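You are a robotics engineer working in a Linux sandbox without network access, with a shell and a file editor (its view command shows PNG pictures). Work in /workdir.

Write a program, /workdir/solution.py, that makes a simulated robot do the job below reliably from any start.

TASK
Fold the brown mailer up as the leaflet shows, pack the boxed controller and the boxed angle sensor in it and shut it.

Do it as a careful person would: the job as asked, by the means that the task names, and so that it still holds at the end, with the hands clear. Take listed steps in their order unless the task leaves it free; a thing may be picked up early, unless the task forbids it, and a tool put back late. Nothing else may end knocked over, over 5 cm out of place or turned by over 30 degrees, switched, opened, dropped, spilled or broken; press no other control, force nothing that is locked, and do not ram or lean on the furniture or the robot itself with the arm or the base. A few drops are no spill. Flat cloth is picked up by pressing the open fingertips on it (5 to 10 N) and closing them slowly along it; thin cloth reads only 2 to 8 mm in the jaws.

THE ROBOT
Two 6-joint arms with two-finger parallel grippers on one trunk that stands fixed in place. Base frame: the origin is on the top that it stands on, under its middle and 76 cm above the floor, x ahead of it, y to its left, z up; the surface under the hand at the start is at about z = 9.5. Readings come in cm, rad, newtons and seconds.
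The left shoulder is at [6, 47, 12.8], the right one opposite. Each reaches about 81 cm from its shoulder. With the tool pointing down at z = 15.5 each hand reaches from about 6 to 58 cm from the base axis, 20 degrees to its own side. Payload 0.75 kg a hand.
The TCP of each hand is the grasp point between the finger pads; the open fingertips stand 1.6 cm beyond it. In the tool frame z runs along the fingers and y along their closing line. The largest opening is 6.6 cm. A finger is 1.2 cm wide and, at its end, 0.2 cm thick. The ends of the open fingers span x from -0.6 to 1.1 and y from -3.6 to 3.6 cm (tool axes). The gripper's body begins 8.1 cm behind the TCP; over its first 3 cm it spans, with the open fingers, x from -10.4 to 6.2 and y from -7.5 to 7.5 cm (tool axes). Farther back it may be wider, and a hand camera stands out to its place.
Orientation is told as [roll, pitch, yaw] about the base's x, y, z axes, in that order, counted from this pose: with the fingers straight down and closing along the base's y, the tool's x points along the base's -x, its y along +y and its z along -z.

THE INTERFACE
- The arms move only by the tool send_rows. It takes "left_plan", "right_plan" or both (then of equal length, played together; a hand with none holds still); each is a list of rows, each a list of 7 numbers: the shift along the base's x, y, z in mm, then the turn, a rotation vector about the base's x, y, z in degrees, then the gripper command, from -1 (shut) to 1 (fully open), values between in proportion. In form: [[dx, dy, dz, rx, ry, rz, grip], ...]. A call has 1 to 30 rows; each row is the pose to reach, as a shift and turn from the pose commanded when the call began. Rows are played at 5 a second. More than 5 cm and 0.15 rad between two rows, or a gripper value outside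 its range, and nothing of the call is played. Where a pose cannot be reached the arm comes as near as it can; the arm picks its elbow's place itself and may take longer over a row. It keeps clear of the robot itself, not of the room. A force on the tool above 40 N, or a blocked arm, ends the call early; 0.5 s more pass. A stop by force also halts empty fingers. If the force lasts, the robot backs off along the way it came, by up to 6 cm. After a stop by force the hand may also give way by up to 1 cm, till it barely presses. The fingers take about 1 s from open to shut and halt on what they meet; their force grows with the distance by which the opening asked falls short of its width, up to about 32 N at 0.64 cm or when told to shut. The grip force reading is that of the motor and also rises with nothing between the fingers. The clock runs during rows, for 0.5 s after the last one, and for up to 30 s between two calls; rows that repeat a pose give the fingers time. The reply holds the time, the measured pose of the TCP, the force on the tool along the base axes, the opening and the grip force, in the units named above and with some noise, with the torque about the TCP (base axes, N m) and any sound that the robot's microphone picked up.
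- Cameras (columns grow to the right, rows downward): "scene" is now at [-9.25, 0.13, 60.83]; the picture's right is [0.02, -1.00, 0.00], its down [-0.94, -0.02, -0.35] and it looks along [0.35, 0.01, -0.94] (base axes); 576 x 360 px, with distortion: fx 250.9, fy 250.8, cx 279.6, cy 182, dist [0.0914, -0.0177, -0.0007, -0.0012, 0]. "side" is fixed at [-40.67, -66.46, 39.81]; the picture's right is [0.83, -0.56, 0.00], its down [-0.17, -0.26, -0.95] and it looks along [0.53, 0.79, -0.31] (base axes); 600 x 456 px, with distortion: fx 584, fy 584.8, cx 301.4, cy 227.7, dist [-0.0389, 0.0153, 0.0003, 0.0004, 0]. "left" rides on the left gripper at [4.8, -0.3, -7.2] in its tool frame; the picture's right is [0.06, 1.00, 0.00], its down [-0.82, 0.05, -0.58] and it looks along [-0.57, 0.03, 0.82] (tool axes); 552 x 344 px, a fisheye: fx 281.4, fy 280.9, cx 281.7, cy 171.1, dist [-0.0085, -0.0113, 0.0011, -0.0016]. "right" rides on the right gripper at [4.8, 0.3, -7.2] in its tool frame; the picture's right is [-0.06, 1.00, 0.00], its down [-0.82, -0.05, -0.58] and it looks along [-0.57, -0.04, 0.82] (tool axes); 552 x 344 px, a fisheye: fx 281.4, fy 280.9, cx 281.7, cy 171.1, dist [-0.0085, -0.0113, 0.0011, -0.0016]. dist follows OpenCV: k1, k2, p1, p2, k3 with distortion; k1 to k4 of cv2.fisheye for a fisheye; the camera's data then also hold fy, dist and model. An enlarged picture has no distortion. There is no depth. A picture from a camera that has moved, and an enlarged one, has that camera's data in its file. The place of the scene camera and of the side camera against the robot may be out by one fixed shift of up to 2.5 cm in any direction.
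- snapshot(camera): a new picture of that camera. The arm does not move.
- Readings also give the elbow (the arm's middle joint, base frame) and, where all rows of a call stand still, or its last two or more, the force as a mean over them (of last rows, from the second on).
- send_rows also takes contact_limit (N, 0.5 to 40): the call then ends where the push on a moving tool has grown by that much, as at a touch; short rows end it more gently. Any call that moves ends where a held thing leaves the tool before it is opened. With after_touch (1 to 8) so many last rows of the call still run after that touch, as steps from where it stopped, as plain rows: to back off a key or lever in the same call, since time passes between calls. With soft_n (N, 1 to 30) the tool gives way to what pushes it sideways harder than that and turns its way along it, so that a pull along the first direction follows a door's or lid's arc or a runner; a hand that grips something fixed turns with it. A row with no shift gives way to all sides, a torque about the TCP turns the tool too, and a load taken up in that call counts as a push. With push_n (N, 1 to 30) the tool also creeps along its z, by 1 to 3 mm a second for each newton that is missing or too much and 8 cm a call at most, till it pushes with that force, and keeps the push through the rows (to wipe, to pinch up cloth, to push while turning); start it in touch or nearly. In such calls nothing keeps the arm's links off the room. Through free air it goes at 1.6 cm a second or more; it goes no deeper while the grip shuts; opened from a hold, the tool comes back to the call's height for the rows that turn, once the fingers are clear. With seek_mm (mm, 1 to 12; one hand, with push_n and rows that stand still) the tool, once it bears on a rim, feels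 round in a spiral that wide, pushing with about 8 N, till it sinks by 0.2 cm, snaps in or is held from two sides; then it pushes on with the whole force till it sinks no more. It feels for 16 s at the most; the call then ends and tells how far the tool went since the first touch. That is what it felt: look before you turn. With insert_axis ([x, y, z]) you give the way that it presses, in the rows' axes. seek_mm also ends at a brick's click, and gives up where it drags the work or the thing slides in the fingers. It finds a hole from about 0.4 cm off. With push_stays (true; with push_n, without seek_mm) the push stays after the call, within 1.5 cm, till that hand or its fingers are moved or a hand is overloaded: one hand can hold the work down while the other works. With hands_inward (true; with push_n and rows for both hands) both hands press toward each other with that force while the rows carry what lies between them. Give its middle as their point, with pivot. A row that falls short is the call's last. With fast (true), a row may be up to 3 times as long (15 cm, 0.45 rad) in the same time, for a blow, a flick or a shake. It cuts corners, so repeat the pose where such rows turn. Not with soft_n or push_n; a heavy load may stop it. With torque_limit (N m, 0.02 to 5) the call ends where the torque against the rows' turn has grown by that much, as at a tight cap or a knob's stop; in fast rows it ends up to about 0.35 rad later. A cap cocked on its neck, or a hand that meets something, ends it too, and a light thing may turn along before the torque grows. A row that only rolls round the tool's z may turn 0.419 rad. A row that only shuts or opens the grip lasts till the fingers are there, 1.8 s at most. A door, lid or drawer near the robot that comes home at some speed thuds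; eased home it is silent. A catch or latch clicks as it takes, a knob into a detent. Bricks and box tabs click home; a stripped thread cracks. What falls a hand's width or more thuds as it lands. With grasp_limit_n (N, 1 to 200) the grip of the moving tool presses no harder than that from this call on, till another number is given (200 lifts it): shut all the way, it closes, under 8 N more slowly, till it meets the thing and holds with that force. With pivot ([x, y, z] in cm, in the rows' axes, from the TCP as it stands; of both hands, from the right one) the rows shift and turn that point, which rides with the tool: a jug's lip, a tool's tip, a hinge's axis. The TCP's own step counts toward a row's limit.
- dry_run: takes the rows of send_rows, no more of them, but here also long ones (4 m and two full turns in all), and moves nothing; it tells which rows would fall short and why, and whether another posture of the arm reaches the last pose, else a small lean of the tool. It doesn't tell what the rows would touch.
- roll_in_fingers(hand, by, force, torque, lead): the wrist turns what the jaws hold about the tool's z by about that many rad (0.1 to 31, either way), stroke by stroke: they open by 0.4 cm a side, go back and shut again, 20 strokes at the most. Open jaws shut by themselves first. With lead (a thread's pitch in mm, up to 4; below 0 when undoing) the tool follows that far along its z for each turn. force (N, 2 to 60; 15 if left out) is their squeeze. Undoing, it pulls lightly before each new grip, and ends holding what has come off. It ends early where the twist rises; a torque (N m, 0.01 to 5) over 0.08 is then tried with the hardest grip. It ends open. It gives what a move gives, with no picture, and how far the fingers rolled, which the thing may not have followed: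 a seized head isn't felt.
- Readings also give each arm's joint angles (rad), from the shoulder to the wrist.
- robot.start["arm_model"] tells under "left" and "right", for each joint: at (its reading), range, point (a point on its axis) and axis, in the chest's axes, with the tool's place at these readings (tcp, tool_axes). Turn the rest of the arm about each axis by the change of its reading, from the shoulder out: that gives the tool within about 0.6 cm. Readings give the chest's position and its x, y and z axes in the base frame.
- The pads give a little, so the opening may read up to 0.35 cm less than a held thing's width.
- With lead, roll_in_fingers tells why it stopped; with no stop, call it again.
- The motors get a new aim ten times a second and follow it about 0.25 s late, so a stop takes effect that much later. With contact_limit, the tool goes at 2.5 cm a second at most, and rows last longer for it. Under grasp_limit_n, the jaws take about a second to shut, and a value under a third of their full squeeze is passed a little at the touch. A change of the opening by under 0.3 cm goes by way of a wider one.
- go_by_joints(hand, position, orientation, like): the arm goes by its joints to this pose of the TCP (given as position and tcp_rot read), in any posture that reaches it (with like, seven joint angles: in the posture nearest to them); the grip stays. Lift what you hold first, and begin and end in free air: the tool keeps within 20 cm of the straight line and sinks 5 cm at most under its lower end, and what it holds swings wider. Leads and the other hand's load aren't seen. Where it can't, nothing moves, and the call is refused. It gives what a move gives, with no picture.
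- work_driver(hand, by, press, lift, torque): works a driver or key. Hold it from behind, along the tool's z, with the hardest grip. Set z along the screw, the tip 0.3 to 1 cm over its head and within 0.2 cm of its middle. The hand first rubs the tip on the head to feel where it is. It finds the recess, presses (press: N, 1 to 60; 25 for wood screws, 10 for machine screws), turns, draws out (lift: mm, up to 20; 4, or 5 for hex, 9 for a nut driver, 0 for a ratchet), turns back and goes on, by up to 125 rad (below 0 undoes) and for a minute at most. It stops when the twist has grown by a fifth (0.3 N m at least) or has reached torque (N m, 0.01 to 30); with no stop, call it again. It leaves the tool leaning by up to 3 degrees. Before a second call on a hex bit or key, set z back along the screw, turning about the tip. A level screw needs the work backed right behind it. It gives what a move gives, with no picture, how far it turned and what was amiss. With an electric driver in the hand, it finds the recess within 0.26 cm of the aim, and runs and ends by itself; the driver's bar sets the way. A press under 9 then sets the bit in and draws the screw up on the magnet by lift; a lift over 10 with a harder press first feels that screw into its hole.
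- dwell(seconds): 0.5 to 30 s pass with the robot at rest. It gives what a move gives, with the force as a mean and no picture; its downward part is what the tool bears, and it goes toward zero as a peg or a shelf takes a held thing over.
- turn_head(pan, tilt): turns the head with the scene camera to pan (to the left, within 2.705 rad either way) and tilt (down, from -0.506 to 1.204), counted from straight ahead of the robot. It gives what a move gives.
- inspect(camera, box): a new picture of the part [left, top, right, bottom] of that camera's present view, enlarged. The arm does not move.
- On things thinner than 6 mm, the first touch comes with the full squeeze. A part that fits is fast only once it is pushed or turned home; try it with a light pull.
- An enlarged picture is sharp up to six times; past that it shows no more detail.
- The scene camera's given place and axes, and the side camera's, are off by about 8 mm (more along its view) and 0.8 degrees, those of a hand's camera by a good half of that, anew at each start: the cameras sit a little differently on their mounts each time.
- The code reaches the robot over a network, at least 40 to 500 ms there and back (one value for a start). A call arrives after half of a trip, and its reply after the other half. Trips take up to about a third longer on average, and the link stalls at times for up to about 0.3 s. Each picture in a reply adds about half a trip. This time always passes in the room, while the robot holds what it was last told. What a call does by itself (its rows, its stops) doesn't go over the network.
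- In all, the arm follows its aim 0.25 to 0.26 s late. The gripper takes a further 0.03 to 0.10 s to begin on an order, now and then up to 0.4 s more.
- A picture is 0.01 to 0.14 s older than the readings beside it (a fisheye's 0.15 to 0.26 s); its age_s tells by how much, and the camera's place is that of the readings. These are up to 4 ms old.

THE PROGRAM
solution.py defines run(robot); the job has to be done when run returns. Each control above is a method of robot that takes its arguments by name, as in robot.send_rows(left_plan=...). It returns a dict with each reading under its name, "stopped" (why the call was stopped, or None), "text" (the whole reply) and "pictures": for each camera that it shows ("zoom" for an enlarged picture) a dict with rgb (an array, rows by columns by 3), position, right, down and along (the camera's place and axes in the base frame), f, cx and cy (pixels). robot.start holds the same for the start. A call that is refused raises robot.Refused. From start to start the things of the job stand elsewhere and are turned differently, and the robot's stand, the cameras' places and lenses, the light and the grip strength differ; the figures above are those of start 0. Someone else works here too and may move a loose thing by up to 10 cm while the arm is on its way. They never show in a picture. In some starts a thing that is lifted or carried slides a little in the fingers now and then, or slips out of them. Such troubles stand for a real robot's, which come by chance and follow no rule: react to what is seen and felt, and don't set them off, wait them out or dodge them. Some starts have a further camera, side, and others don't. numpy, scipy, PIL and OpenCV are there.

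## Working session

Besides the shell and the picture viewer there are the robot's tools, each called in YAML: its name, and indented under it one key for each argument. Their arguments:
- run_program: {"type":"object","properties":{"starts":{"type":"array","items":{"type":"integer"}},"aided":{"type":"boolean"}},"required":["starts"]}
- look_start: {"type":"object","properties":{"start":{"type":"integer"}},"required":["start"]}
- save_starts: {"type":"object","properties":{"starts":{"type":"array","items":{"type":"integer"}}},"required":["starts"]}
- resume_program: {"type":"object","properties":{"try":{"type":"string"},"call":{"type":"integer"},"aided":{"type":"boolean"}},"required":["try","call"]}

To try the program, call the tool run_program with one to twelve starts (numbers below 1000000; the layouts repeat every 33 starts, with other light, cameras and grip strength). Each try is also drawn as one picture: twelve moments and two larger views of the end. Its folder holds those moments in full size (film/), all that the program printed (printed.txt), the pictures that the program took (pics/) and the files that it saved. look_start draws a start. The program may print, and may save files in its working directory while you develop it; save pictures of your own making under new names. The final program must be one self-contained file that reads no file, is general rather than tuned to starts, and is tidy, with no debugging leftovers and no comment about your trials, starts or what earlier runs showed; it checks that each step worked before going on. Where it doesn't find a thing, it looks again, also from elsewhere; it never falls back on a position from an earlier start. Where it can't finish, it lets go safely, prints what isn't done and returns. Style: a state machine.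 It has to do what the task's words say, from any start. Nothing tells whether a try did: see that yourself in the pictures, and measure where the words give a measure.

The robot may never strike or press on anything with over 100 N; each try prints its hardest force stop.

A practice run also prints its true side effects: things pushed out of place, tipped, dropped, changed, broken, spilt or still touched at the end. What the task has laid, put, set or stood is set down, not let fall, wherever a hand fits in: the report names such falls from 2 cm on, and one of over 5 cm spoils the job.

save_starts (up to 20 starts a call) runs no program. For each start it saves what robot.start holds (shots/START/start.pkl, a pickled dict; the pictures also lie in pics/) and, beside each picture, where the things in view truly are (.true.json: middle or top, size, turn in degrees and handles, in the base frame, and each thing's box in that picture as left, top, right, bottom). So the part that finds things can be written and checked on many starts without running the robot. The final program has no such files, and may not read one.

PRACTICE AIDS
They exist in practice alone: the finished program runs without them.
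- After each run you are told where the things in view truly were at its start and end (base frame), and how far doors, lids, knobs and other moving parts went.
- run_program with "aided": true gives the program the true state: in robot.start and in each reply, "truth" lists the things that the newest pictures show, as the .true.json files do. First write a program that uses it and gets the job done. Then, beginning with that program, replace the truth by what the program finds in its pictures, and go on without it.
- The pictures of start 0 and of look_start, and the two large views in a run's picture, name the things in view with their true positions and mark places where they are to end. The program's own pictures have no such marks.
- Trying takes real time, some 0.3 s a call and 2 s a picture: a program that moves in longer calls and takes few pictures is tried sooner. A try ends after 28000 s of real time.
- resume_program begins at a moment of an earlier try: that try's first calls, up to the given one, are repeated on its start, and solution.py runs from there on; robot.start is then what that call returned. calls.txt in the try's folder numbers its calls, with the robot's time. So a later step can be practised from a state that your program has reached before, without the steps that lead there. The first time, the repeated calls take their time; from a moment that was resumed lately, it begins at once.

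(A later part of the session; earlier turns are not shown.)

View /workdir/runs/003_start6/film.png

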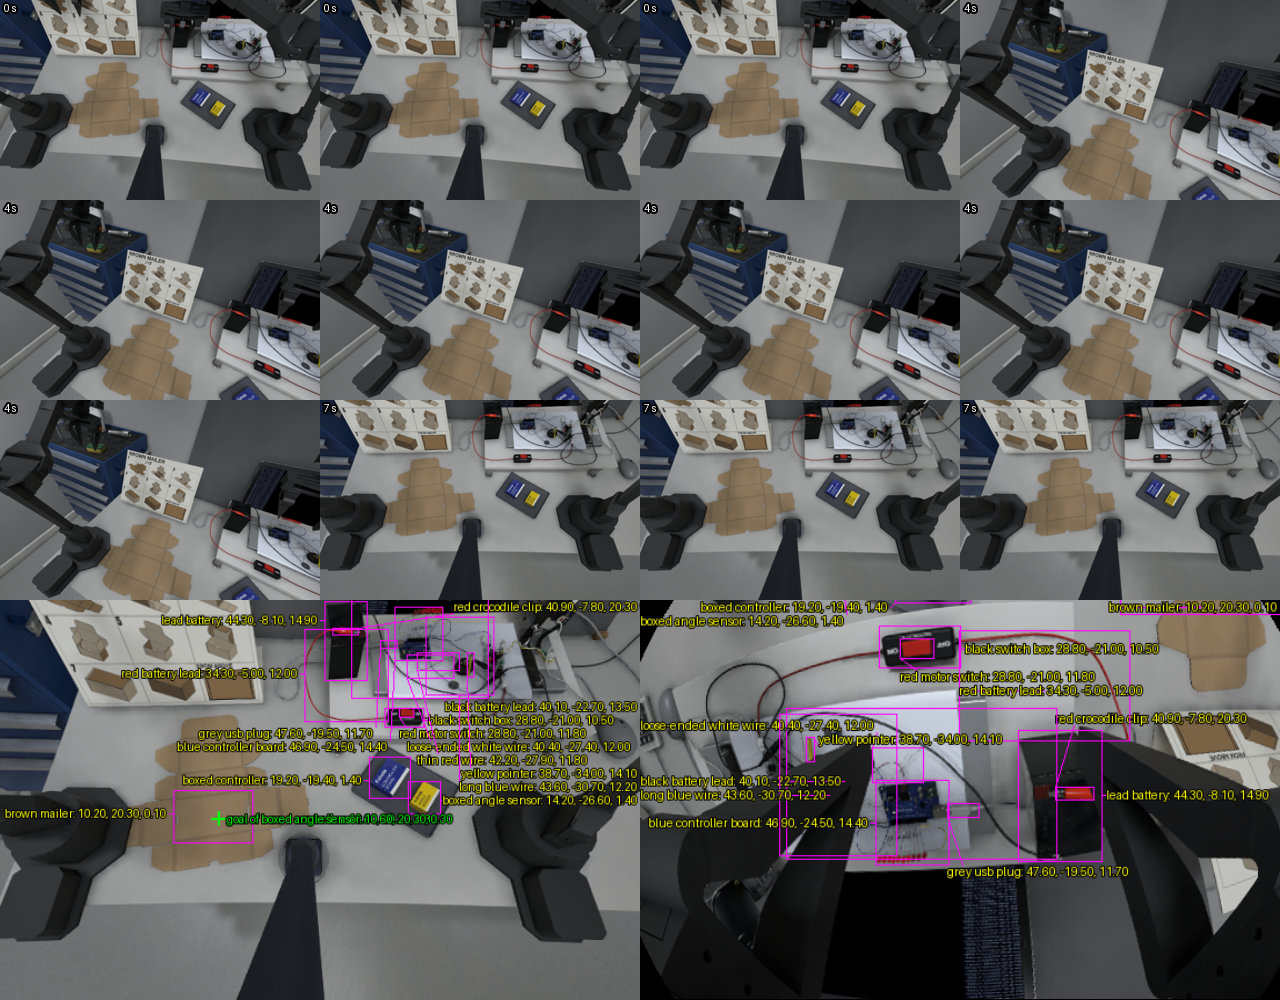

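```bash
cd /workdir; python3 -c "
from PIL import Image
p='runs/003_start6/pics/'
ims=[Image.open(p+f'{i:03d}_zoom.png') for i in (4,5,7,8,9,10)]
W=Image.new('RGB',(1800,1100))
for i,m in enumerate(ims): W.paste(m,((i%3)*600,(i//3)*520)); print(m.size)
W.save('/tmp/m.png')"
```

```text
(576, 358)
(600, 453)
(576, 358)
(576, 358)
(576, 358)
(600, 453)
```

View /tmp/m.png

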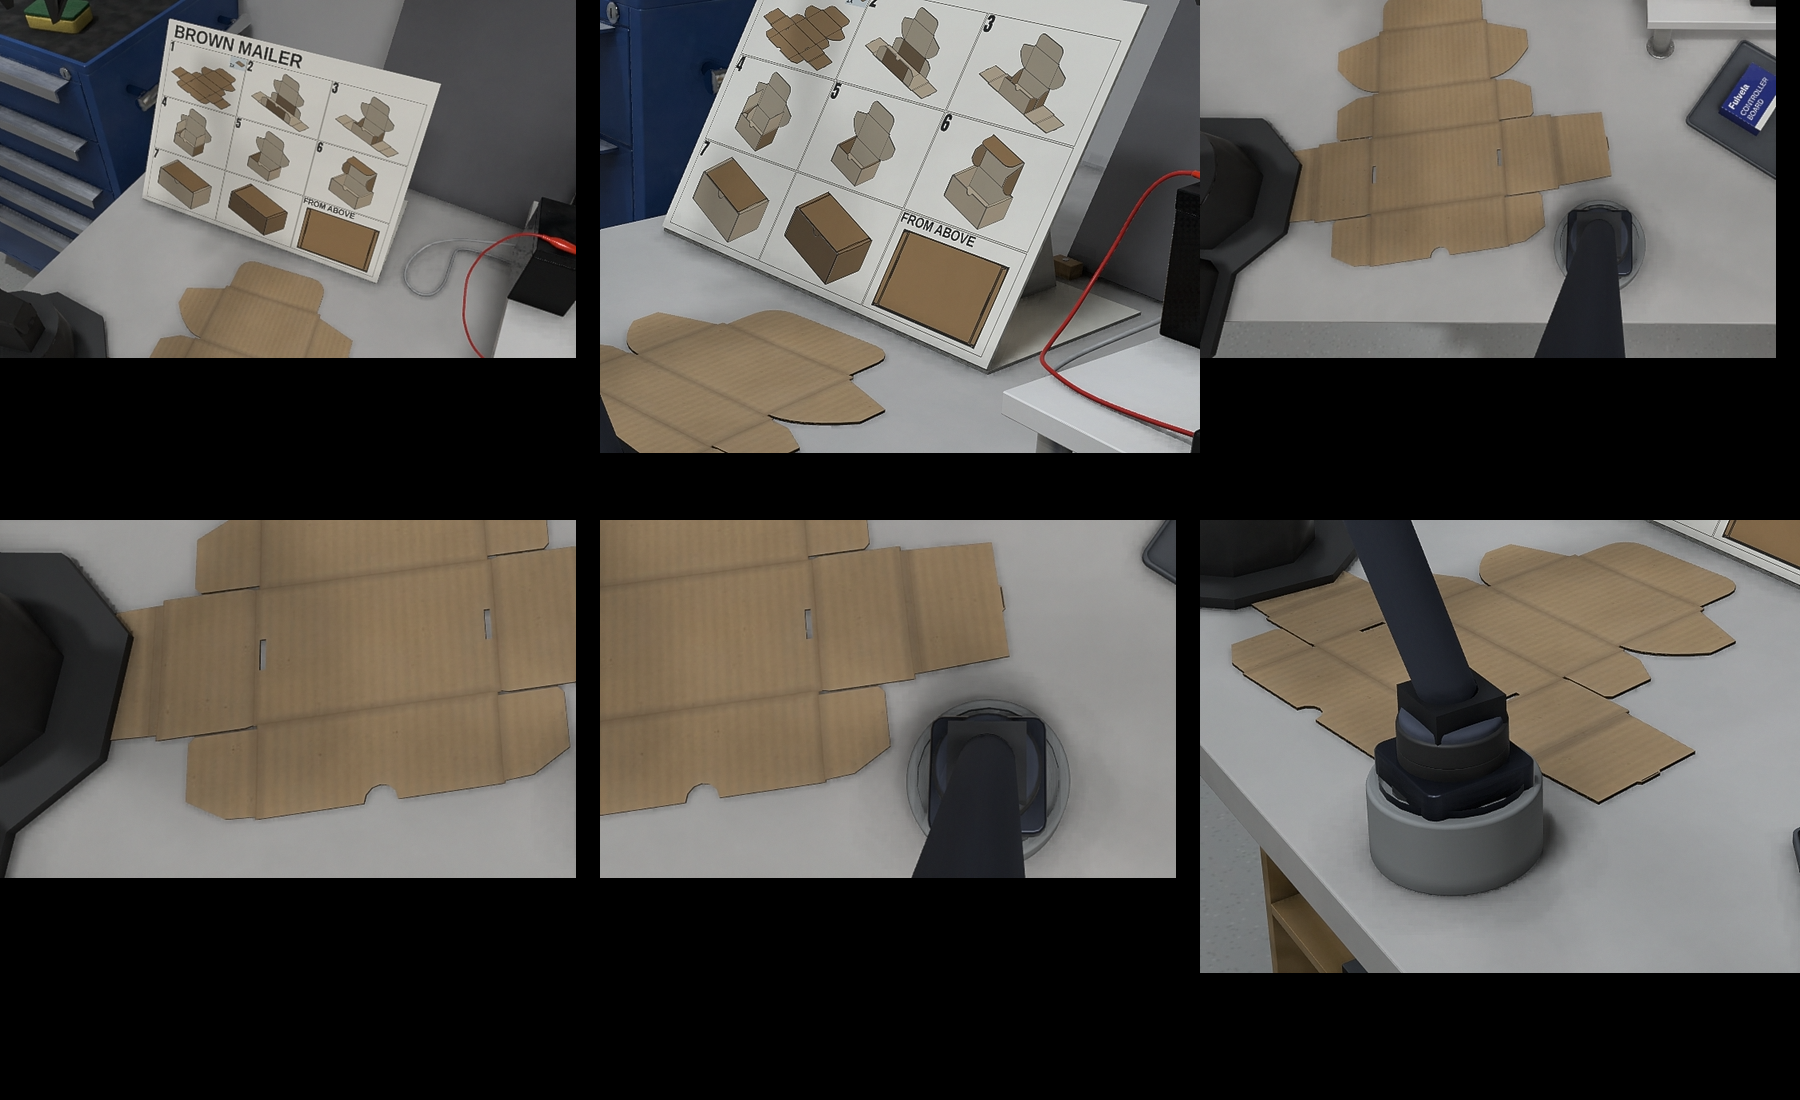

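```bash
cd /workdir; cat > solution.py <<'EOF'
import numpy as np
def run(robot):
    r=robot.send_rows(left_plan=[[-10*i,20*i,15*i,0,0,0,1] for i in range(1,11)],right_plan=[[-5*i,-10*i,15*i,0,0,0,1] for i in range(1,11)])
    for cx,cy in [(352,135),(392,135),(432,140),(345,165),(380,175),(420,185),(335,200),(368,212)]:
        r=robot.inspect(camera='side',box=[cx-35,cy-28,cx+35,cy+28])
    r=robot.turn_head(pan=0.8,tilt=1.204)
    r=robot.snapshot(camera='scene')
    for x in (170,250,330):
        for y in (90,140,190,240):
            r=robot.inspect(camera='scene',box=[x,y,x+100,y+62])
EOF
```

```text
(no output)
```

run_program:
  starts: [1]
  aided: true

```text
start 1: the program ran to its end; ended at 7 s after 23 calls; force stops 0; side effects: none; picture: runs/004_start1/film.png
truly, at the start (base frame, cm): brown mailer middle [8.9, 17.0, 0.1], turned -50.0 degrees; boxed controller middle [19.4, -23.3, 1.4], turned -79.0 degrees; brown mailer inside top [9.2, 17.2, 0.3], turned -50.0 degrees; boxed angle sensor middle [10.9, -24.9, 1.4], turned -79.0 degrees; red crocodile clip middle [40.9, -7.8, 20.3], turned -85.0 degrees; red battery lead middle [34.3, -5.0, 12.0]; lead battery middle [44.3, -8.1, 14.9], turned -85.0 degrees; red motor switch middle [28.8, -21.0, 11.8], turned to 12.0 degrees (shut -12.0, open 12.0); black switch box middle [28.8, -21.0, 10.5], turned -90.0 degrees; black battery lead middle [40.1, -22.7, 13.5]; grey usb plug middle [47.6, -19.5, 11.7], turned 75.0 degrees; loose-ended white wire middle [40.4, -27.4, 12.0]; yellow lamp wire middle [49.4, -21.8, 13.5]; blue controller board middle [46.9, -24.5, 14.4], turned 57.0 degrees; thin red wire middle [42.2, -27.9, 11.8]; short white wire middle [44.5, -29.8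, 12.5]
truly, at the end (base frame, cm): brown mailer middle [8.9, 17.0, 0.1], turned -50.0 degrees; boxed controller middle [19.4, -23.3, 1.4], turned -79.0 degrees; brown mailer inside top [9.2, 17.2, 0.3], turned -50.0 degrees; boxed angle sensor middle [10.9, -24.9, 1.4], turned -79.0 degrees; red crocodile clip middle [40.9, -7.8, 20.3], turned -85.0 degrees; red motor switch middle [28.8, -21.0, 11.8], turned to 12.0 degrees (shut -12.0, open 12.0); black battery lead middle [40.1, -22.7, 13.5]; black switch box middle [28.8, -21.0, 10.5], turned -90.0 degrees; loose-ended white wire middle [40.4, -27.4, 12.0]; yellow pointer middle [38.7, -34.0, 14.1], turned to 97.0 degrees (shut 0.0, open 140.0); thin red wire middle [42.2, -27.9, 11.8]; red battery lead middle [34.3, -5.0, 12.0]; lead battery middle [44.3, -8.1, 14.9], turned -85.0 degrees; red supply lead middle [30.0, -35.0, 10.1]; short white wire middle [44.5, -29.8, 12.5]; long blue wire middle [43.6, -30.7, 12.2]
truly, parts that move: red motor switch turns from -12 (shut) to 12 (open) degrees: 12 at the start, 12 to 12 on the way, 12 at the end; yellow pointer turns from 0 (shut) to 140 (open) degrees: 97 at the start, 97 to 97 on the way, 97 at the end
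```

```bash
cd /workdir; mkdir -p dev; cat > dev/mont.py <<'EOF'
import sys,glob
from PIL import Image, ImageDraw
def mont(files,cols,out,w=None):
    ims=[Image.open(f).convert('RGB') for f in files]
    if w: ims=[m.resize((w,int(m.size[1]*w/m.size[0])),Image.LANCZOS) for m in ims]
    W=max(m.size[0] for m in ims);H=max(m.size[1] for m in ims)
    M=Image.new('RGB',(W*cols,H*((len(ims)+cols-1)//cols)))
    for i,m in enumerate(ims):
        ImageDraw.Draw(m).text((3,3),files[i].split('/')[-1],fill=(255,0,0))
        M.paste(m,((i%cols)*W,(i//cols)*H))
    M.save(out)
if __name__=='__main__':
    mont(sys.argv[3:],int(sys.argv[1]),'/tmp/m.png',int(sys.argv[2]) or None)
EOF
python3 dev/mont.py 3 0 runs/004_start1/pics/00[2-9]_zoom.png runs/004_start1/pics/011_scene.png
```

```text
Traceback (most recent call last):
  File "/workdir/dev/mont.py", line 13, in <module>
    mont(sys.argv[3:],int(sys.argv[1]),'/tmp/m.png',int(sys.argv[2]) or None)
    ~~~~^^^^^^^^^^^^^^^^^^^^^^^^^^^^^^^^^^^^^^^^^^^^^^^^^^^^^^^^^^^^^^^^^^^^^
  File "/workdir/dev/mont.py", line 4, in mont
    ims=[Image.open(f).convert('RGB') for f in files]
         ~~~~~~~~~~^^^
FileNotFoundError: [Errno 2] No such file or directory: 'runs/004_start1/pics/011_scene.png'
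```

View /tmp/m.png

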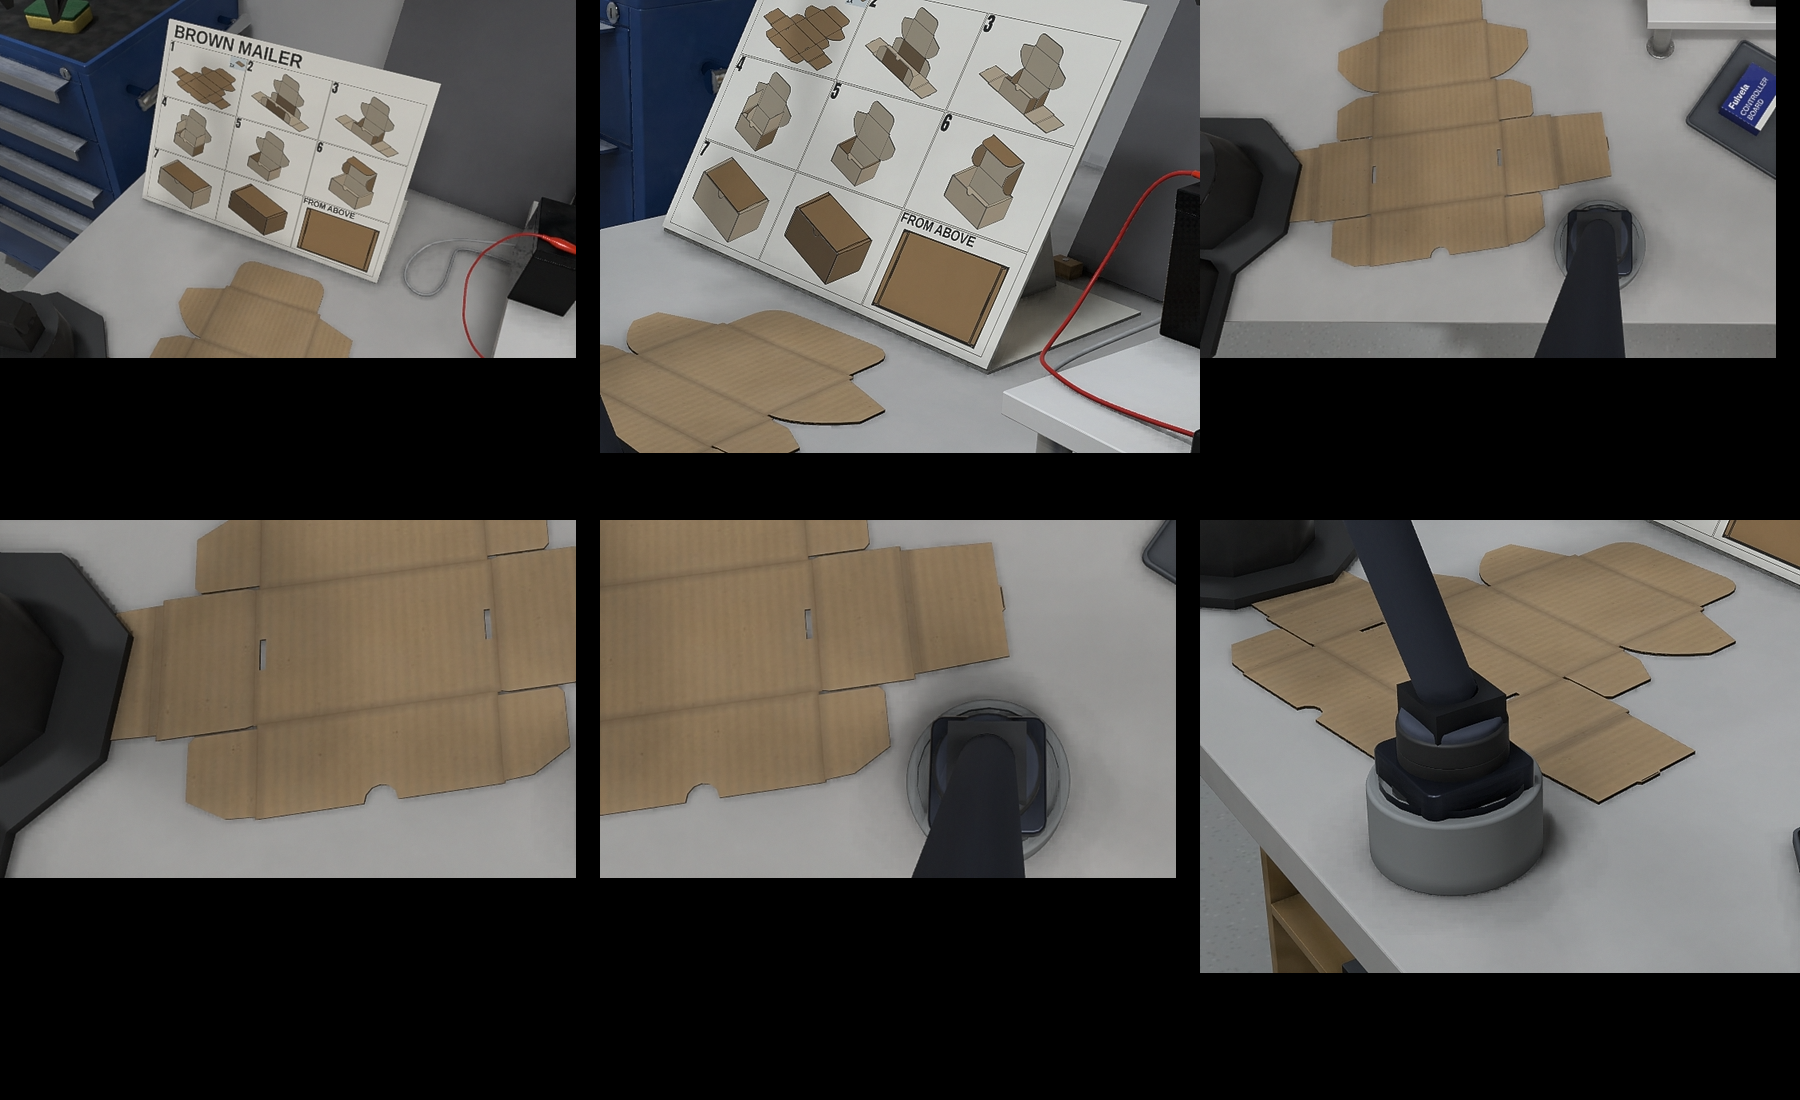

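```bash
cd /workdir; ls runs/004_start1/pics/*.png | xargs -n1 basename | tr '\n' ' '; python3 dev/mont.py 3 0 $(ls runs/004_start1/pics/*_zoom.png | head -8) $(ls runs/004_start1/pics/*_scene.png | tail -1)
```

```text
000_left.png 000_right.png 000_scene.png 000_side.png 002_zoom.png 003_zoom.png 004_zoom.png 005_zoom.png 006_zoom.png 007_zoom.png 008_zoom.png 009_zoom.png 012_scene.png 013_zoom.png 014_zoom.png 015_zoom.png 016_zoom.png 017_zoom.png 018_zoom.png 019_zoom.png 020_zoom.png 021_zoom.png 022_zoom.png 023_zoom.png 024_zoom.png 
```

View /tmp/m.png

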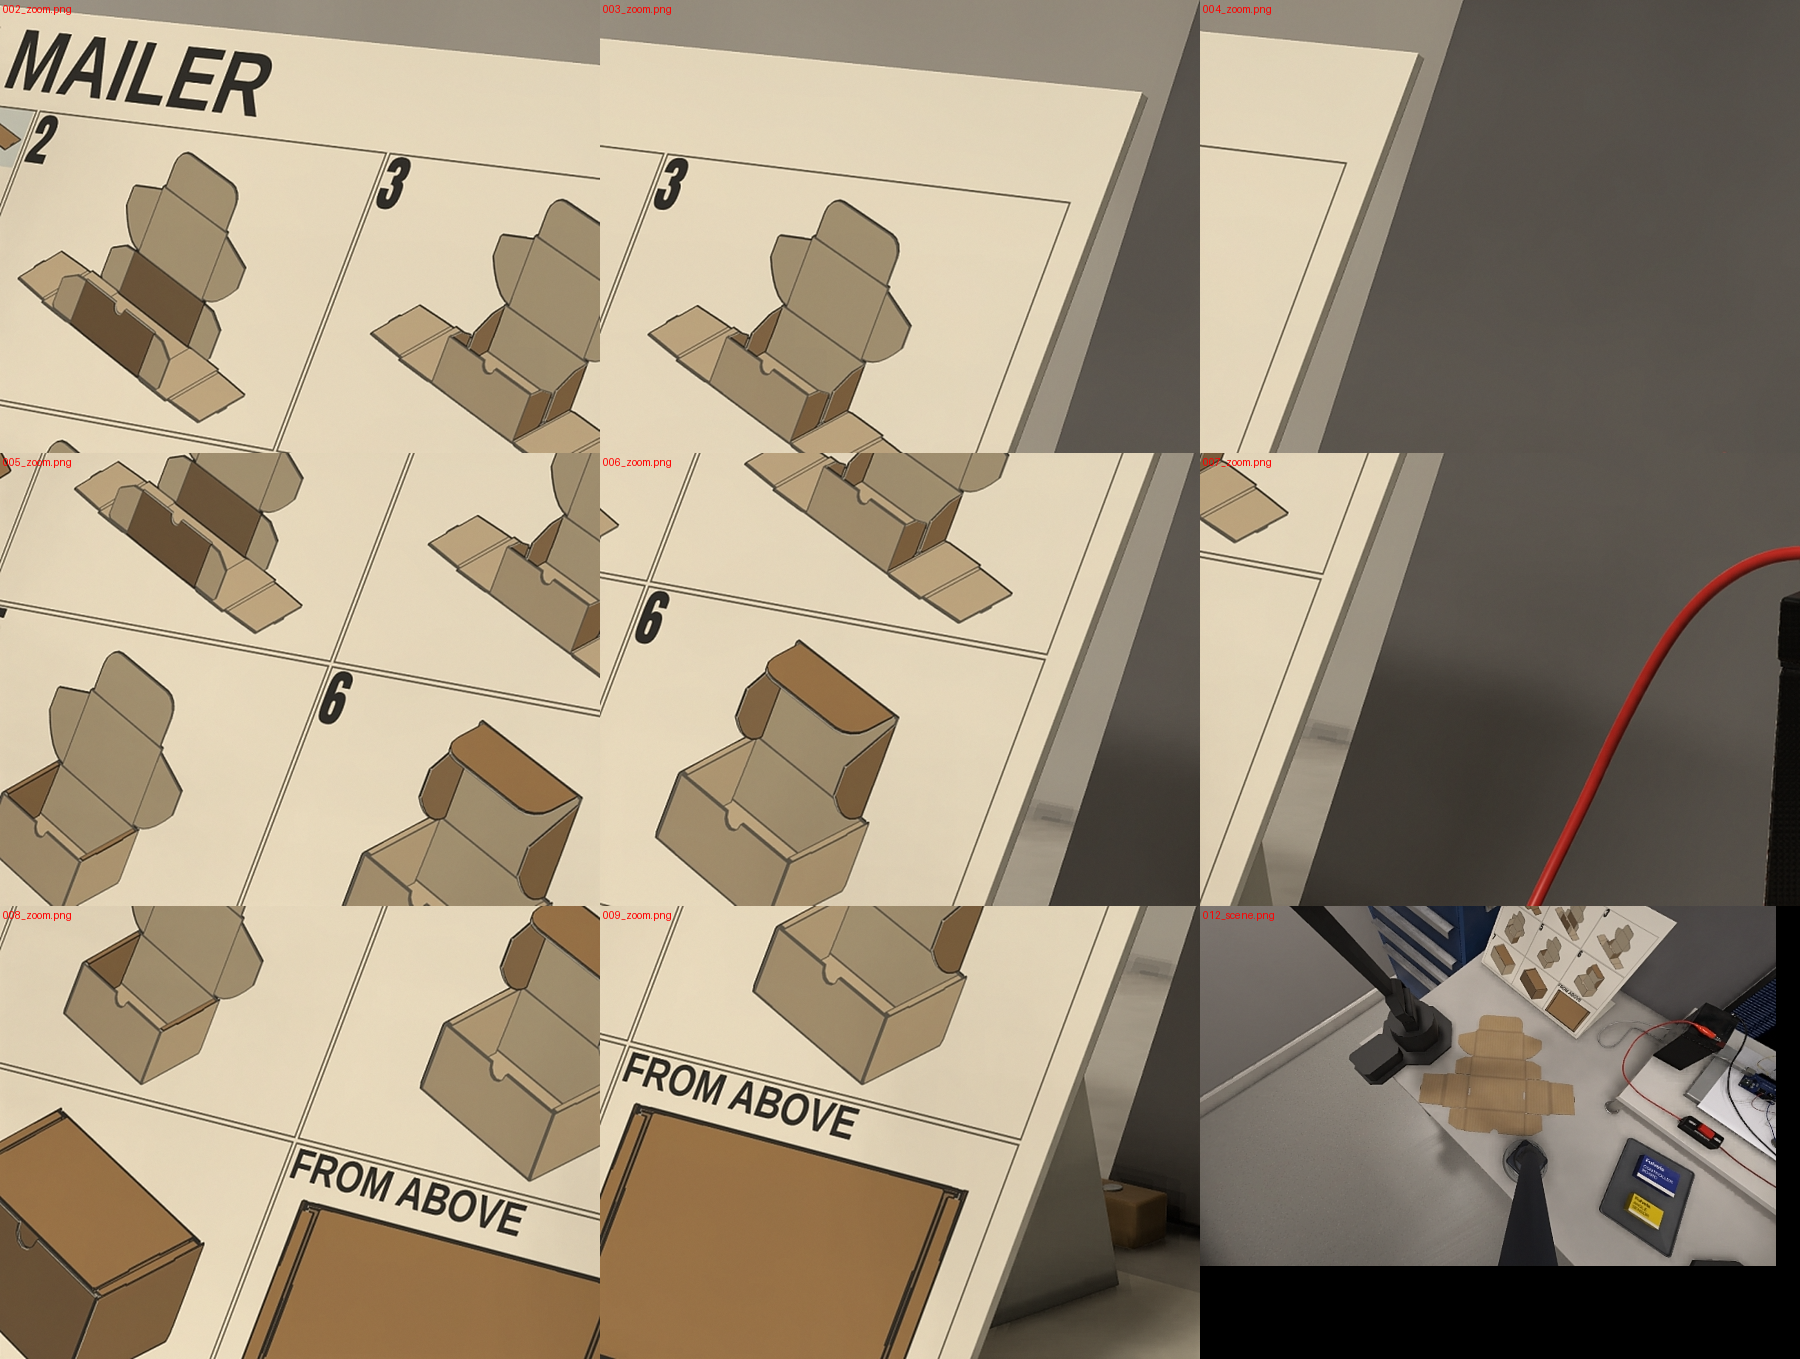

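```bash
cd /workdir; cat > dev/cam.py <<'EOF'
import numpy as np, json, cv2
from PIL import Image
def load(path):
    d=json.load(open(path.replace('.png','.json')))
    d={k:(np.array(v,float) if isinstance(v,list) else v) for k,v in d.items()}
    d['rgb']=np.array(Image.open(path).convert('RGB'))
    return d
def proj(c,P):
    P=np.asarray(P,float)-c['position']
    x=P@c['right'];y=P@c['down'];z=P@c['along']
    m=c.get('model')
    if m=='fisheye':
        r=np.hypot(x,y)+1e-12; th=np.arctan2(r,z);k=c['dist']
        t=th*(1+k[0]*th**2+k[1]*th**4+k[2]*th**6+k[3]*th**8)
        u=x/r*t;v=y/r*t
    else:
        z=np.where(z>1e-3,z,1e-3);u=x/z;v=y/z
        if m=='radial':
            k=c['dist'];r2=np.minimum(u*u+v*v,3);s=1+k[0]*r2+k[1]*r2**2+k[4]*r2**3
            u,v=u*s+2*k[2]*u*v+k[3]*(r2+2*u*u),v*s+k[2]*(r2+2*v*v)+2*k[3]*u*v
    return np.stack([c['f']*u+c['cx'],c.get('fy',c['f'])*v+c['cy']],-1)
EOF
cat > dev/ortho.py <<'EOF'
import sys,glob; sys.path.insert(0,'dev')
from cam import *
fs=sorted(glob.glob('runs/004_start1/pics/*_zoom.png'))[8:]
S=36
yaw=np.radians(-50);c0=np.array([8.9,17.0,0.27])
ex=np.array([np.cos(yaw),np.sin(yaw),0]);ey=np.array([-np.sin(yaw),np.cos(yaw),0])
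U,V=np.meshgrid(np.arange(-25*S,25*S)/S,np.arange(30*S,-14*S,-1)/S)
P=c0+U[...,None]*ex+V[...,None]*ey
acc=np.zeros(U.shape+(3,));w=np.zeros(U.shape)
for f in fs:
    c=load(f);q=proj(c,P).astype(np.float32)
    im=cv2.remap(c['rgb'],q[...,0],q[...,1],cv2.INTER_CUBIC).astype(float)
    h,ww=c['rgb'].shape[:2]
    m=np.clip(np.minimum(np.minimum(q[...,0]-2,ww-3-q[...,0]),np.minimum(q[...,1]-2,h-3-q[...,1])),0,40)
    acc+=im*m[...,None];w+=m
im=(acc/np.maximum(w,1e-6)[...,None]).clip(0,255).astype(np.uint8)
Image.fromarray(im).save('dev/ortho.png')
for u in range(-25,25):
    cv2.line(im,((u+25)*S,0),((u+25)*S,12 if u%5 else 30),(255,0,0),1)
for v in range(-14,30):
    cv2.line(im,(0,(30-v)*S),(12 if v%5 else 30,(30-v)*S),(255,0,0),1)
Image.fromarray(im).save('/tmp/m.png')
EOF
python3 dev/ortho.py
```

```text
(no output)
```

View /tmp/m.png

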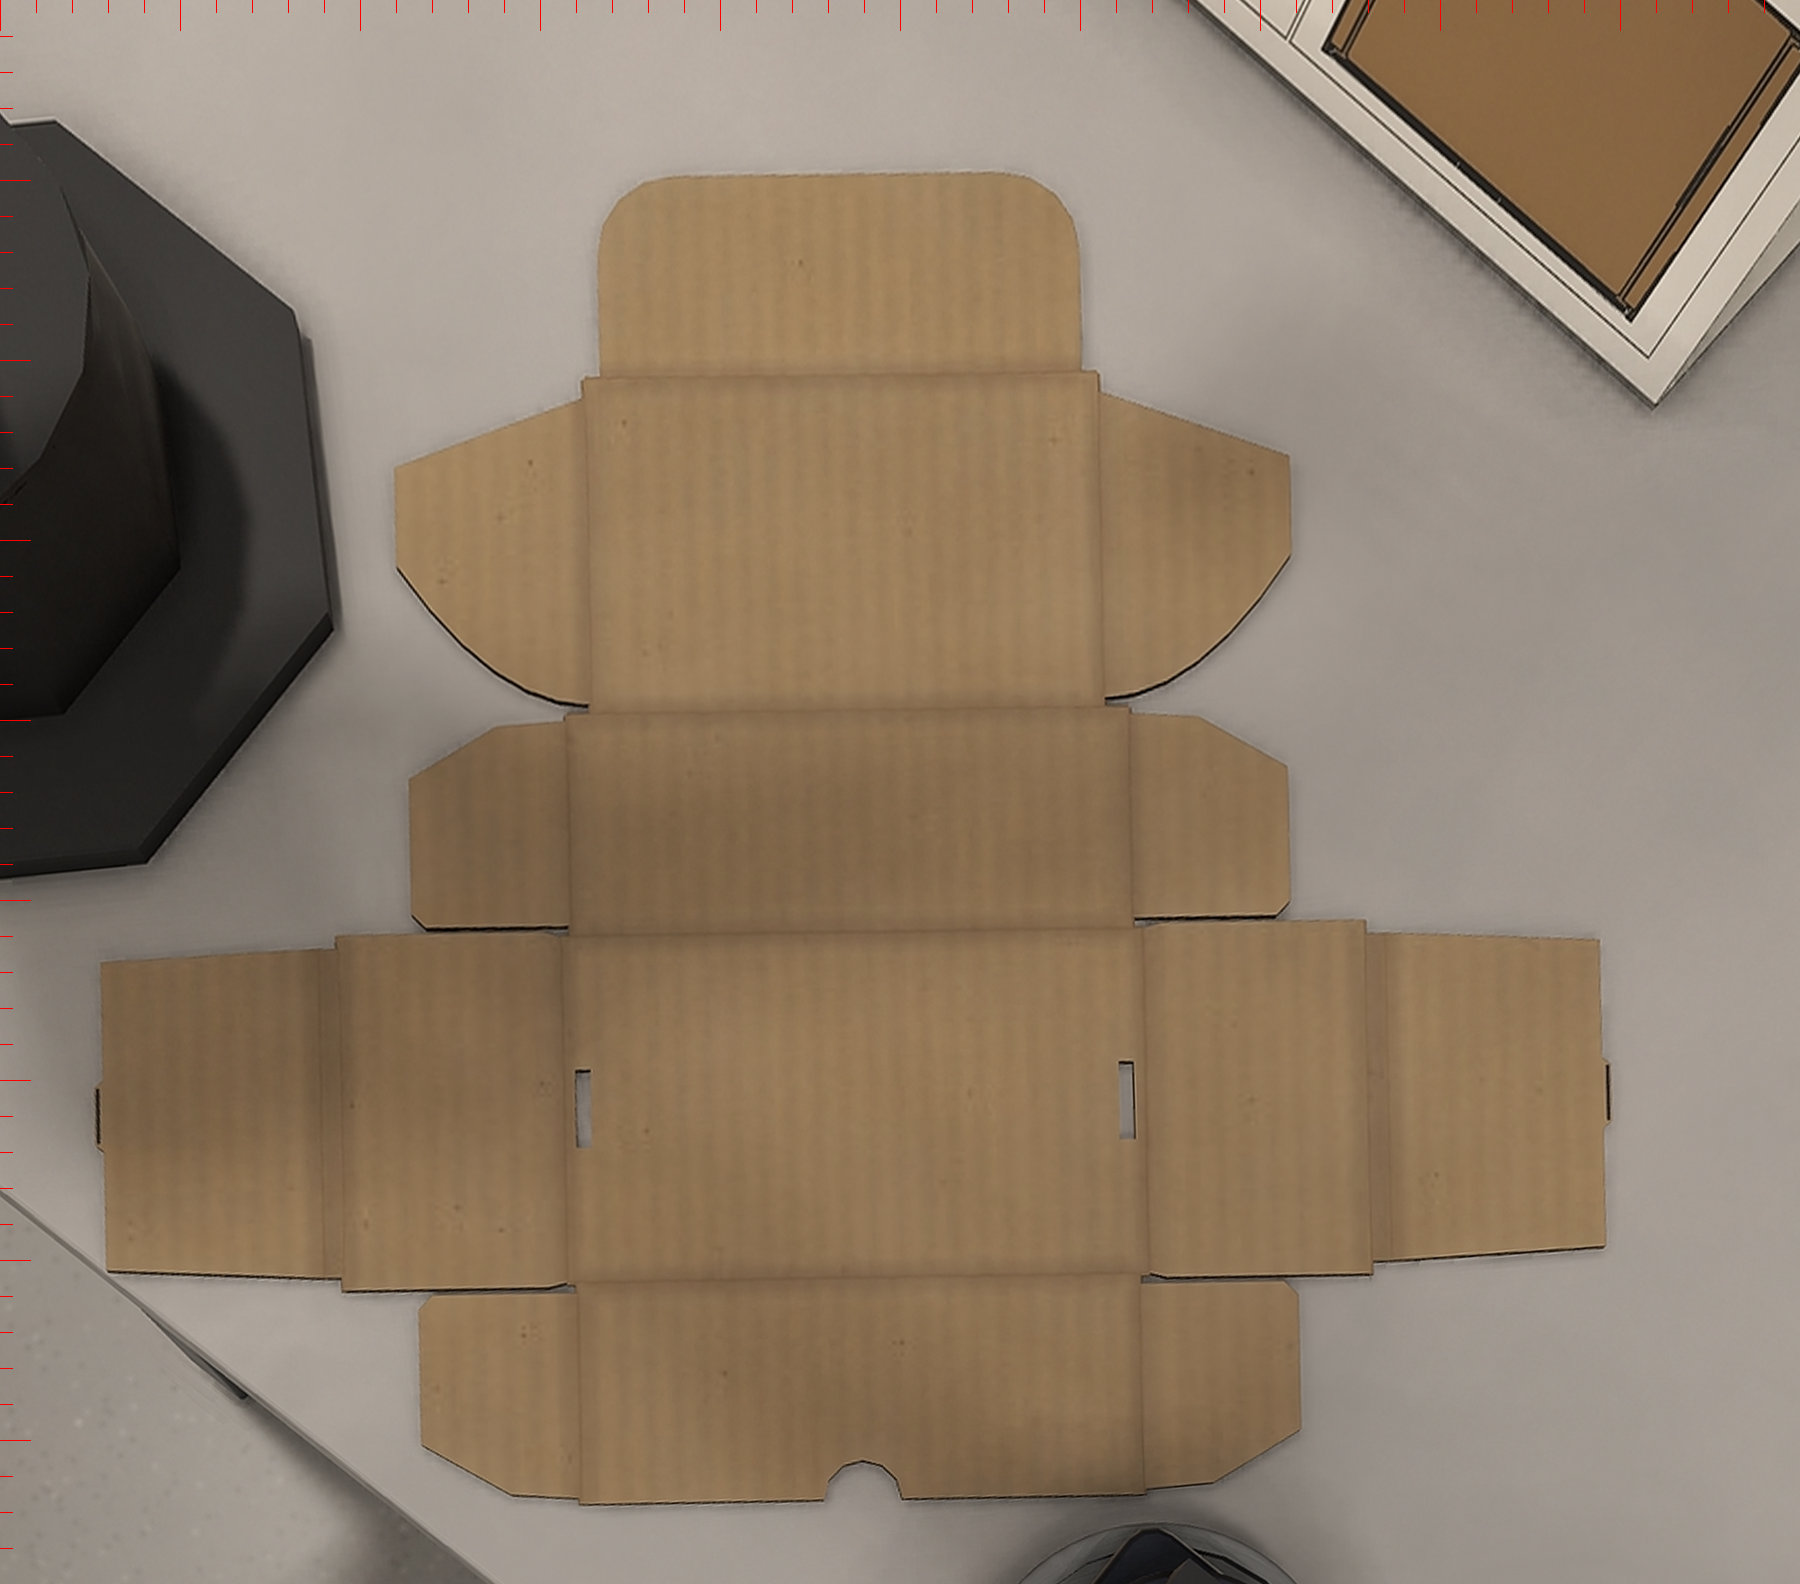

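```bash
cd /workdir; cat > dev/lib0.py <<'EOF'
import numpy as np, os, pickle, time
from scipy.spatial.transform import Rotation as Rot
np.set_printoptions(precision=2,suppress=True,linewidth=160)
R0=np.diag([-1.,1,-1])
def rv(v): return Rot.from_rotvec(v).as_matrix()
def logR(R): return Rot.from_matrix(R).as_rotvec()
def Rx(d): return rv([np.radians(d),0,0])
def Ry(d): return rv([0,np.radians(d),0])
def Rz(d): return rv([0,0,np.radians(d)])
def A(*a): return np.array(a,float)
class Bot:
    def __init__(s,robot):
        s.r=robot; s.last=robot.start
        s.cmd={h:s.pose(h) for h in('left','right')}
        s.g={h:1. for h in s.cmd}
    def pose(s,h):
        return np.array(s.last[h+'_position']),Rot.from_euler('xyz',s.last[h+'_tcp_rot']).as_matrix()@R0
    def tip(s,h):
        p,R=s.pose(h); return p+1.6*R[:,2]
    def show(s,tag='',hs=('left','right')):
        for h in hs:
            p,R=s.pose(h);c,C=s.cmd[h]
            print(tag,h[0],'t%.1f'%s.last['time_s'],'tip',s.tip(h),'err',s.tip(h)-c-1.6*C[:,2],'rot',np.degrees(logR(R@C.T)),'F',s.last[h+'_ft_force'],'w',s.last[h+'_grip_width'],s.last.get('stopped') or '')
    def go(s,left=None,right=None,v=2.5,w=0.13,hold=0,**kw):
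        """waypoints: list of (tip, R, grip)"""
        W={h:x for h,x in (('left',left),('right',right)) if x is not None}
        W={h:(x if isinstance(x,list) else [x]) for h,x in W.items()}
        n=max(len(x) for x in W.values())
        cur={h:(s.cmd[h][0]+1.6*s.cmd[h][1][:,2],s.cmd[h][1],s.g[h]) for h in W}
        path={h:[] for h in W}
        for i in range(n):
            nx={h:W[h][min(i,len(W[h])-1)] for h in W}
            nx={h:tuple(cur[h][k] if nx[h][k] is None else nx[h][k] for k in range(3)) for h in W}
            m=max(max(np.linalg.norm(nx[h][0]-cur[h][0])/v,np.linalg.norm(logR(nx[h][1]@cur[h][1].T))/w) for h in W)
            m=max(1,int(np.ceil(m-1e-6)))
            for h in W:
                a,b=cur[h],nx[h];d=logR(b[1]@a[1].T)
                for k in range(1,m+1):
                    t=k/m;path[h].append((a[0]+t*(b[0]-a[0]),rv(d*t)@a[1],a[2]+t*(b[2]-a[2])))
            cur=nx
        for h in W: path[h]+=[path[h][-1]]*hold
        N=len(next(iter(path.values())))
        for i in range(0,N,30):
            plans={}
            for h in W:
                c,C=s.cmd[h]
                plans[h+'_plan']=[[*map(float,(p-1.6*R[:,2]-c)*10),*map(float,np.degrees(logR(R@C.T))),float(np.clip(g,-1,1))] for p,R,g in path[h][i:i+30]]
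            s.last=s.r.send_rows(**plans,**kw)
            for h in W:
                p,R,g=path[h][i:i+30][-1]; s.cmd[h]=(p-1.6*R[:,2],R); s.g[h]=g
            if s.last['stopped']:
                print('STOP',s.last['stopped'])
                for h in W: s.cmd[h]=s.pose(h)
                break
        return s.last
    def look(s,P,cam='scene',half=10,c=None):
        c=c or s.cams[cam]
        d=np.asarray(P,float)-c['position'];z=d@c['along']
        x,y=d@c['right']/z,d@c['down']/z;k=1+c['dist'][0]*(x*x+y*y)
        u=c['f']*x*k+c['cx'];v=c['f']*y*k+c['cy'];r=half/z*c['f']
        H,Wd=c['rgb'].shape[:2]
        b=[max(0,int(u-r)),max(0,int(v-r*H/Wd)),min(Wd,int(u+r)),min(H,int(v+r*H/Wd))]
        return s.r.inspect(camera=cam,box=b)['pictures']['zoom']
    def head(s,pan,tilt):
        s.last=s.r.turn_head(pan=pan,tilt=tilt)
        s.cams=dict(s.r.start['pictures'])
        s.cams['scene']=s.r.snapshot(camera='scene')['pictures']['scene']
EOF
cat > dev/e.py <<'EOF'
def run(robot):
    print(os.getcwd(),os.path.exists('/workdir/dev/lib0.py'))
    b=Bot(robot); b.head(0.3,1.204)
    b.show('start')
    b.go(left=(A(20,30,20),R0,1),right=(A(18,-25,22),R0,1)); b.show()
    b.go(left=(A(14,22,6),R0,1)); b.show()
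    b.look(A(14,22,14),'side',20)
    b.look(A(14,22,10),'side',9)
    robot.snapshot(camera='left')
    b.go(left=(A(14,22,6),Rz(-35)@R0,-1)); b.show()
    b.look(A(14,22,14),'side',20)
    b.look(A(14,22,10),'side',9)
    b.go(left=(A(14,22,6),Rz(55)@R0,-1)); b.show()
    b.look(A(14,22,14),'side',20)
    b.look(A(14,22,10),'side',9)
    robot.snapshot(camera='left')
    b.look(A(14,22,8),'scene',12)
    b.go(left=(A(14,20,2),R0,-1)); b.show()
    r=b.go(left=(A(14,20,-1),R0,-1),v=0.3,contact_limit=3); b.show(); print(r['text'])
    print(robot.dry_run(left_plan=[[0,0,50,0,0,0,-1],[0,-600,50,0,0,0,-1]]))
    print(robot.dry_run(right_plan=[[0,200,0,0,0,0,-1],[0,350,-150,0,0,0,-1],[0,400,-150,0,0,0,-1]])['text'])
EOF
cat dev/lib0.py dev/e.py > solution.py
```

```text
(no output)
```

run_program:
  starts: [21]
  aided: true

```text
start 21: the program ran to its end; ended at 17 s after 19 calls; force stops 0; side effects: none; picture: runs/005_start21/film.png
truly, at the start (base frame, cm): brown mailer middle [12.3, 13.7, 0.1], turned -84.0 degrees; boxed controller middle [15.9, -24.1, 1.4], turned -155.0 degrees; brown mailer inside top [12.7, 13.8, 0.3], turned -84.0 degrees; boxed angle sensor middle [12.2, -16.2, 1.4], turned -155.0 degrees; red crocodile clip middle [40.9, -7.8, 20.3], turned -85.0 degrees; red motor switch middle [28.8, -21.0, 11.8], turned to 12.0 degrees (shut -12.0, open 12.0); black switch box middle [28.8, -21.0, 10.5], turned -90.0 degrees; black battery lead middle [40.1, -22.7, 13.5]; red battery lead middle [34.3, -5.0, 12.0]; lead battery middle [44.3, -8.1, 14.9], turned -85.0 degrees; loose-ended white wire middle [40.4, -27.4, 12.0]; thin red wire middle [42.2, -27.9, 11.8]; brown mailer tuck flap middle [35.5, 16.4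, 0.1], turned to -0.0 degrees (shut 90.0, open 0.0); grey usb plug middle [47.6, -19.5, 11.7], turned 75.0 degrees; mailer leaflet middle [48.9, 30.8, 13.3], turned -89.0 degrees; blue controller board middle [46.9, -24.5, 14.4], turned 57.0 degrees
truly, at the end (base frame, cm): brown mailer middle [12.3, 13.8, 0.1], turned -84.0 degrees; boxed controller middle [15.9, -24.1, 1.4], turned -155.0 degrees; brown mailer inside top [12.7, 13.8, 0.3], turned -84.0 degrees; boxed angle sensor middle [12.2, -16.2, 1.4], turned -155.0 degrees; brown mailer left outer wall middle [11.0, 25.0, 0.1], turned to 0.0 degrees (shut 90.0, open 0.0); brown mailer left back ear middle [18.9, 24.6, 0.1], turned to 0.0 degrees (shut 90.0, open 0.0); brown mailer back wall middle [20.2, 14.6, 0.1], turned to 0.0 degrees (shut 90.0, open 0.0); brown mailer left wall top middle [10.6, 28.4, 0.1], turned to -0.0 degrees (shut 90.0, open 0.0); brown mailer left front ear middle [3.3, 22.9, 0.1], turned to 0.0 degrees (shut 90.0, open 0.0); brown mailer left inner wall middle [10.2, 31.7, 0.1], turned to -0.0 degrees (shut 90.0, open 0.0); brown mailer front wall middle [4.3, 12.9, 0.1], turned to 0.0 degrees (shut 90.0, open 0.0); brown mailer left lid wing middle [27.0, 25.0, 0.1], turned to 0.0 degrees (shut 90.0, open 0.0); brown mailer lid middle [28.0, 15.5, 0.1], turned to -0.0 degrees (shut 90.0, open 0.0); red motor switch middle [28.8, -21.0, 11.8], turned to 12.0 degrees (shut -12.0, open 12.0); brown mailer right back ear middle [21.2, 4.6, 0.1], turned to -0.0 degrees (shut 90.0, open 0.0); black switch box middle [28.8, -21.0, 10.5], turned -90.0 degrees
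truly, parts that move: red motor switch turns from -12 (shut) to 12 (open) degrees: 12 at the start, 12 to 12 on the way, 12 at the end; brown mailer tuck flap turns from 90 (shut) to 0 (open) degrees: -0 at the start, -0 to -0 on the way, -0 at the end; brown mailer left back ear turns from 90 (shut) to 0 (open) degrees: 0 at the start, 0 to 0 on the way, 0 at the end; brown mailer left lid wing turns from 90 (shut) to 0 (open) degrees: 0 at the start, 0 to 0 on the way, 0 at the end; brown mailer left wall top turns from 90 (shut) to 0 (open) degrees: -0 at the start, -0 to -0 on the way, -0 at the end; brown mailer left inner wall turns from 90 (shut) to 0 (open) degrees: -0 at the start, -0 to -0 on the way, -0 at the end; yellow pointer turns from 0 (shut) to 140 (open) degrees: 97 at the start, 97 to 97 on the way, 97 at the end; brown mailer left outer wall turns from 90 (shut) to 0 (open) degrees: -0 at the start, -0 to -0 on the way, 0 at the end
'foot_top_z': [0.4, 2.3]}, {'name': 'brown mailer left outer wall', 'centre': [11.0, 25.0, 0.1], 'moves': 'turns', 'axis': [0.99, 0.11, 0.0], 'pivot': [11.3, 21.9, 0.1], 'now': 0.0, 'shut_open': [90.0, 0.0]}, {'name': 'brown mailer left back ear', 'centre': [18.9, 24.6, 0.1], 'handles': [[18.4, 26.1, 0.1]], 'moves': 'turns', 'axis': [0.99, 0.11, 0.0], 'pivot': [19.4, 22.5, 0.1], 'now': 0.0, 'shut_open': [90.0, 0.0]}, {'name': 'brown mailer back wall', 'centre': [20.2, 14.6, 0.1], 'moves': 'turns', 'axis': [0.11, -0.99, 0.0], 'pivot': [17.1, 14.3, 0.1], 'now': 0.0, 'shut_open': [90.0, 0.0]}, {'name': 'brown mailer left wall top', 'centre': [10.6, 28.4, 0.1], 'moves': 'turns', 'axis': [0.99, 0.11, 0.0], 'pivot': [10.6, 28.1, 0.1], 'now': -0.0, 'shut_open': [90.0, 0.0]}, {'name': 'brown mailer left front ear', 'centre': [3.3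, 22.8, 0.1], 'handles': [[3.5, 24.4, 0.1]], 'moves': 'turns', 'axis': [0.99, 0.11, 0.0], 'pivot': [3.4, 20.7, 0.1], 'now': 0.0, 'shut_open': [90.0, 0.0]}, {'name': 'brown mailer left inner wall', 'centre': [10.2, 31.7, 0.1], 'handles': [[10.0, 34.0, 0.1]], 'moves': 'turns', 'axis': [0.99, 0.11, 0.0], 'pivot': [10.6, 28.7, 0.1], 'now': -0.0, 'shut_open': [90.0, 0.0]}, {'name': 'brown mailer front wall', 'centre': [4.3, 12.9, 0.1], 'moves': 'turns', 'axis': [-0.11, 0.99, 0.0], 'pivot': [7.4, 13.2, 0.1], 'now': 0.0, 'shut_open': [90.0, 0.0]}, {'name': 'brown mailer left lid wing', 'centre': [27.0, 25.0, 0.1], 'handles': [[27.6, 27.4, 0.1]], 'moves': 'turns', 'axis': [0.99, 0.11, 0.0], 'pivot': [27.1, 22.7, 0.1], 'now': 0.0, 'shut_open': [90.0, 0.0]}, {'name': 'brown mailer lid', 'centre': [28.0, 15.5, 0.1], 'moves': 'turns', 'axis': [0.11, -0.99, 0.0], 'pivot': [23.3, 15.0, 0.1], 'now': -0.0, 'shut_open': [90.0, 0.0]}, {'name': 'red motor switch', 'centre': [28.8, -21.0, 11.8], 'handles': [[28.8, -21.1, 12.1]], 'moves': 'turns', 'axis': [1.0, 0.0, 0.0], 'pivot': [28.8, -21.0, 11.6], 'now': 12.0, 'shut_open': [-12.0, 12.0]}, {'name': 'brown mailer right back ear', 'centre': [21.2, 4.6, 0.1], 'handles': [[21.0, 3.1, 0.1]], 'moves': 'turns', 'axis': [-0.99, -0.11, 0.0], 'pivot': [21.2, 6.8, 0.1], 'now': -0.0, 'shut_open': [90.0, 0.0]}, {'name': 'black switch box', 'centre': [28.8, -21.0, 10.5], 'size': [7.0, 3.2, 2.0], 'yaw': -90.0, 'tilt': 0, 'foot_top_z': [9.5, 11.5]}], 'pictures': {}}
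right hand would fall short: row 2, 3 (row 2: the arm would meet the other arm; short by 0.4 cm and 0.0 rad; no clear posture reaches the last pose from here)
```

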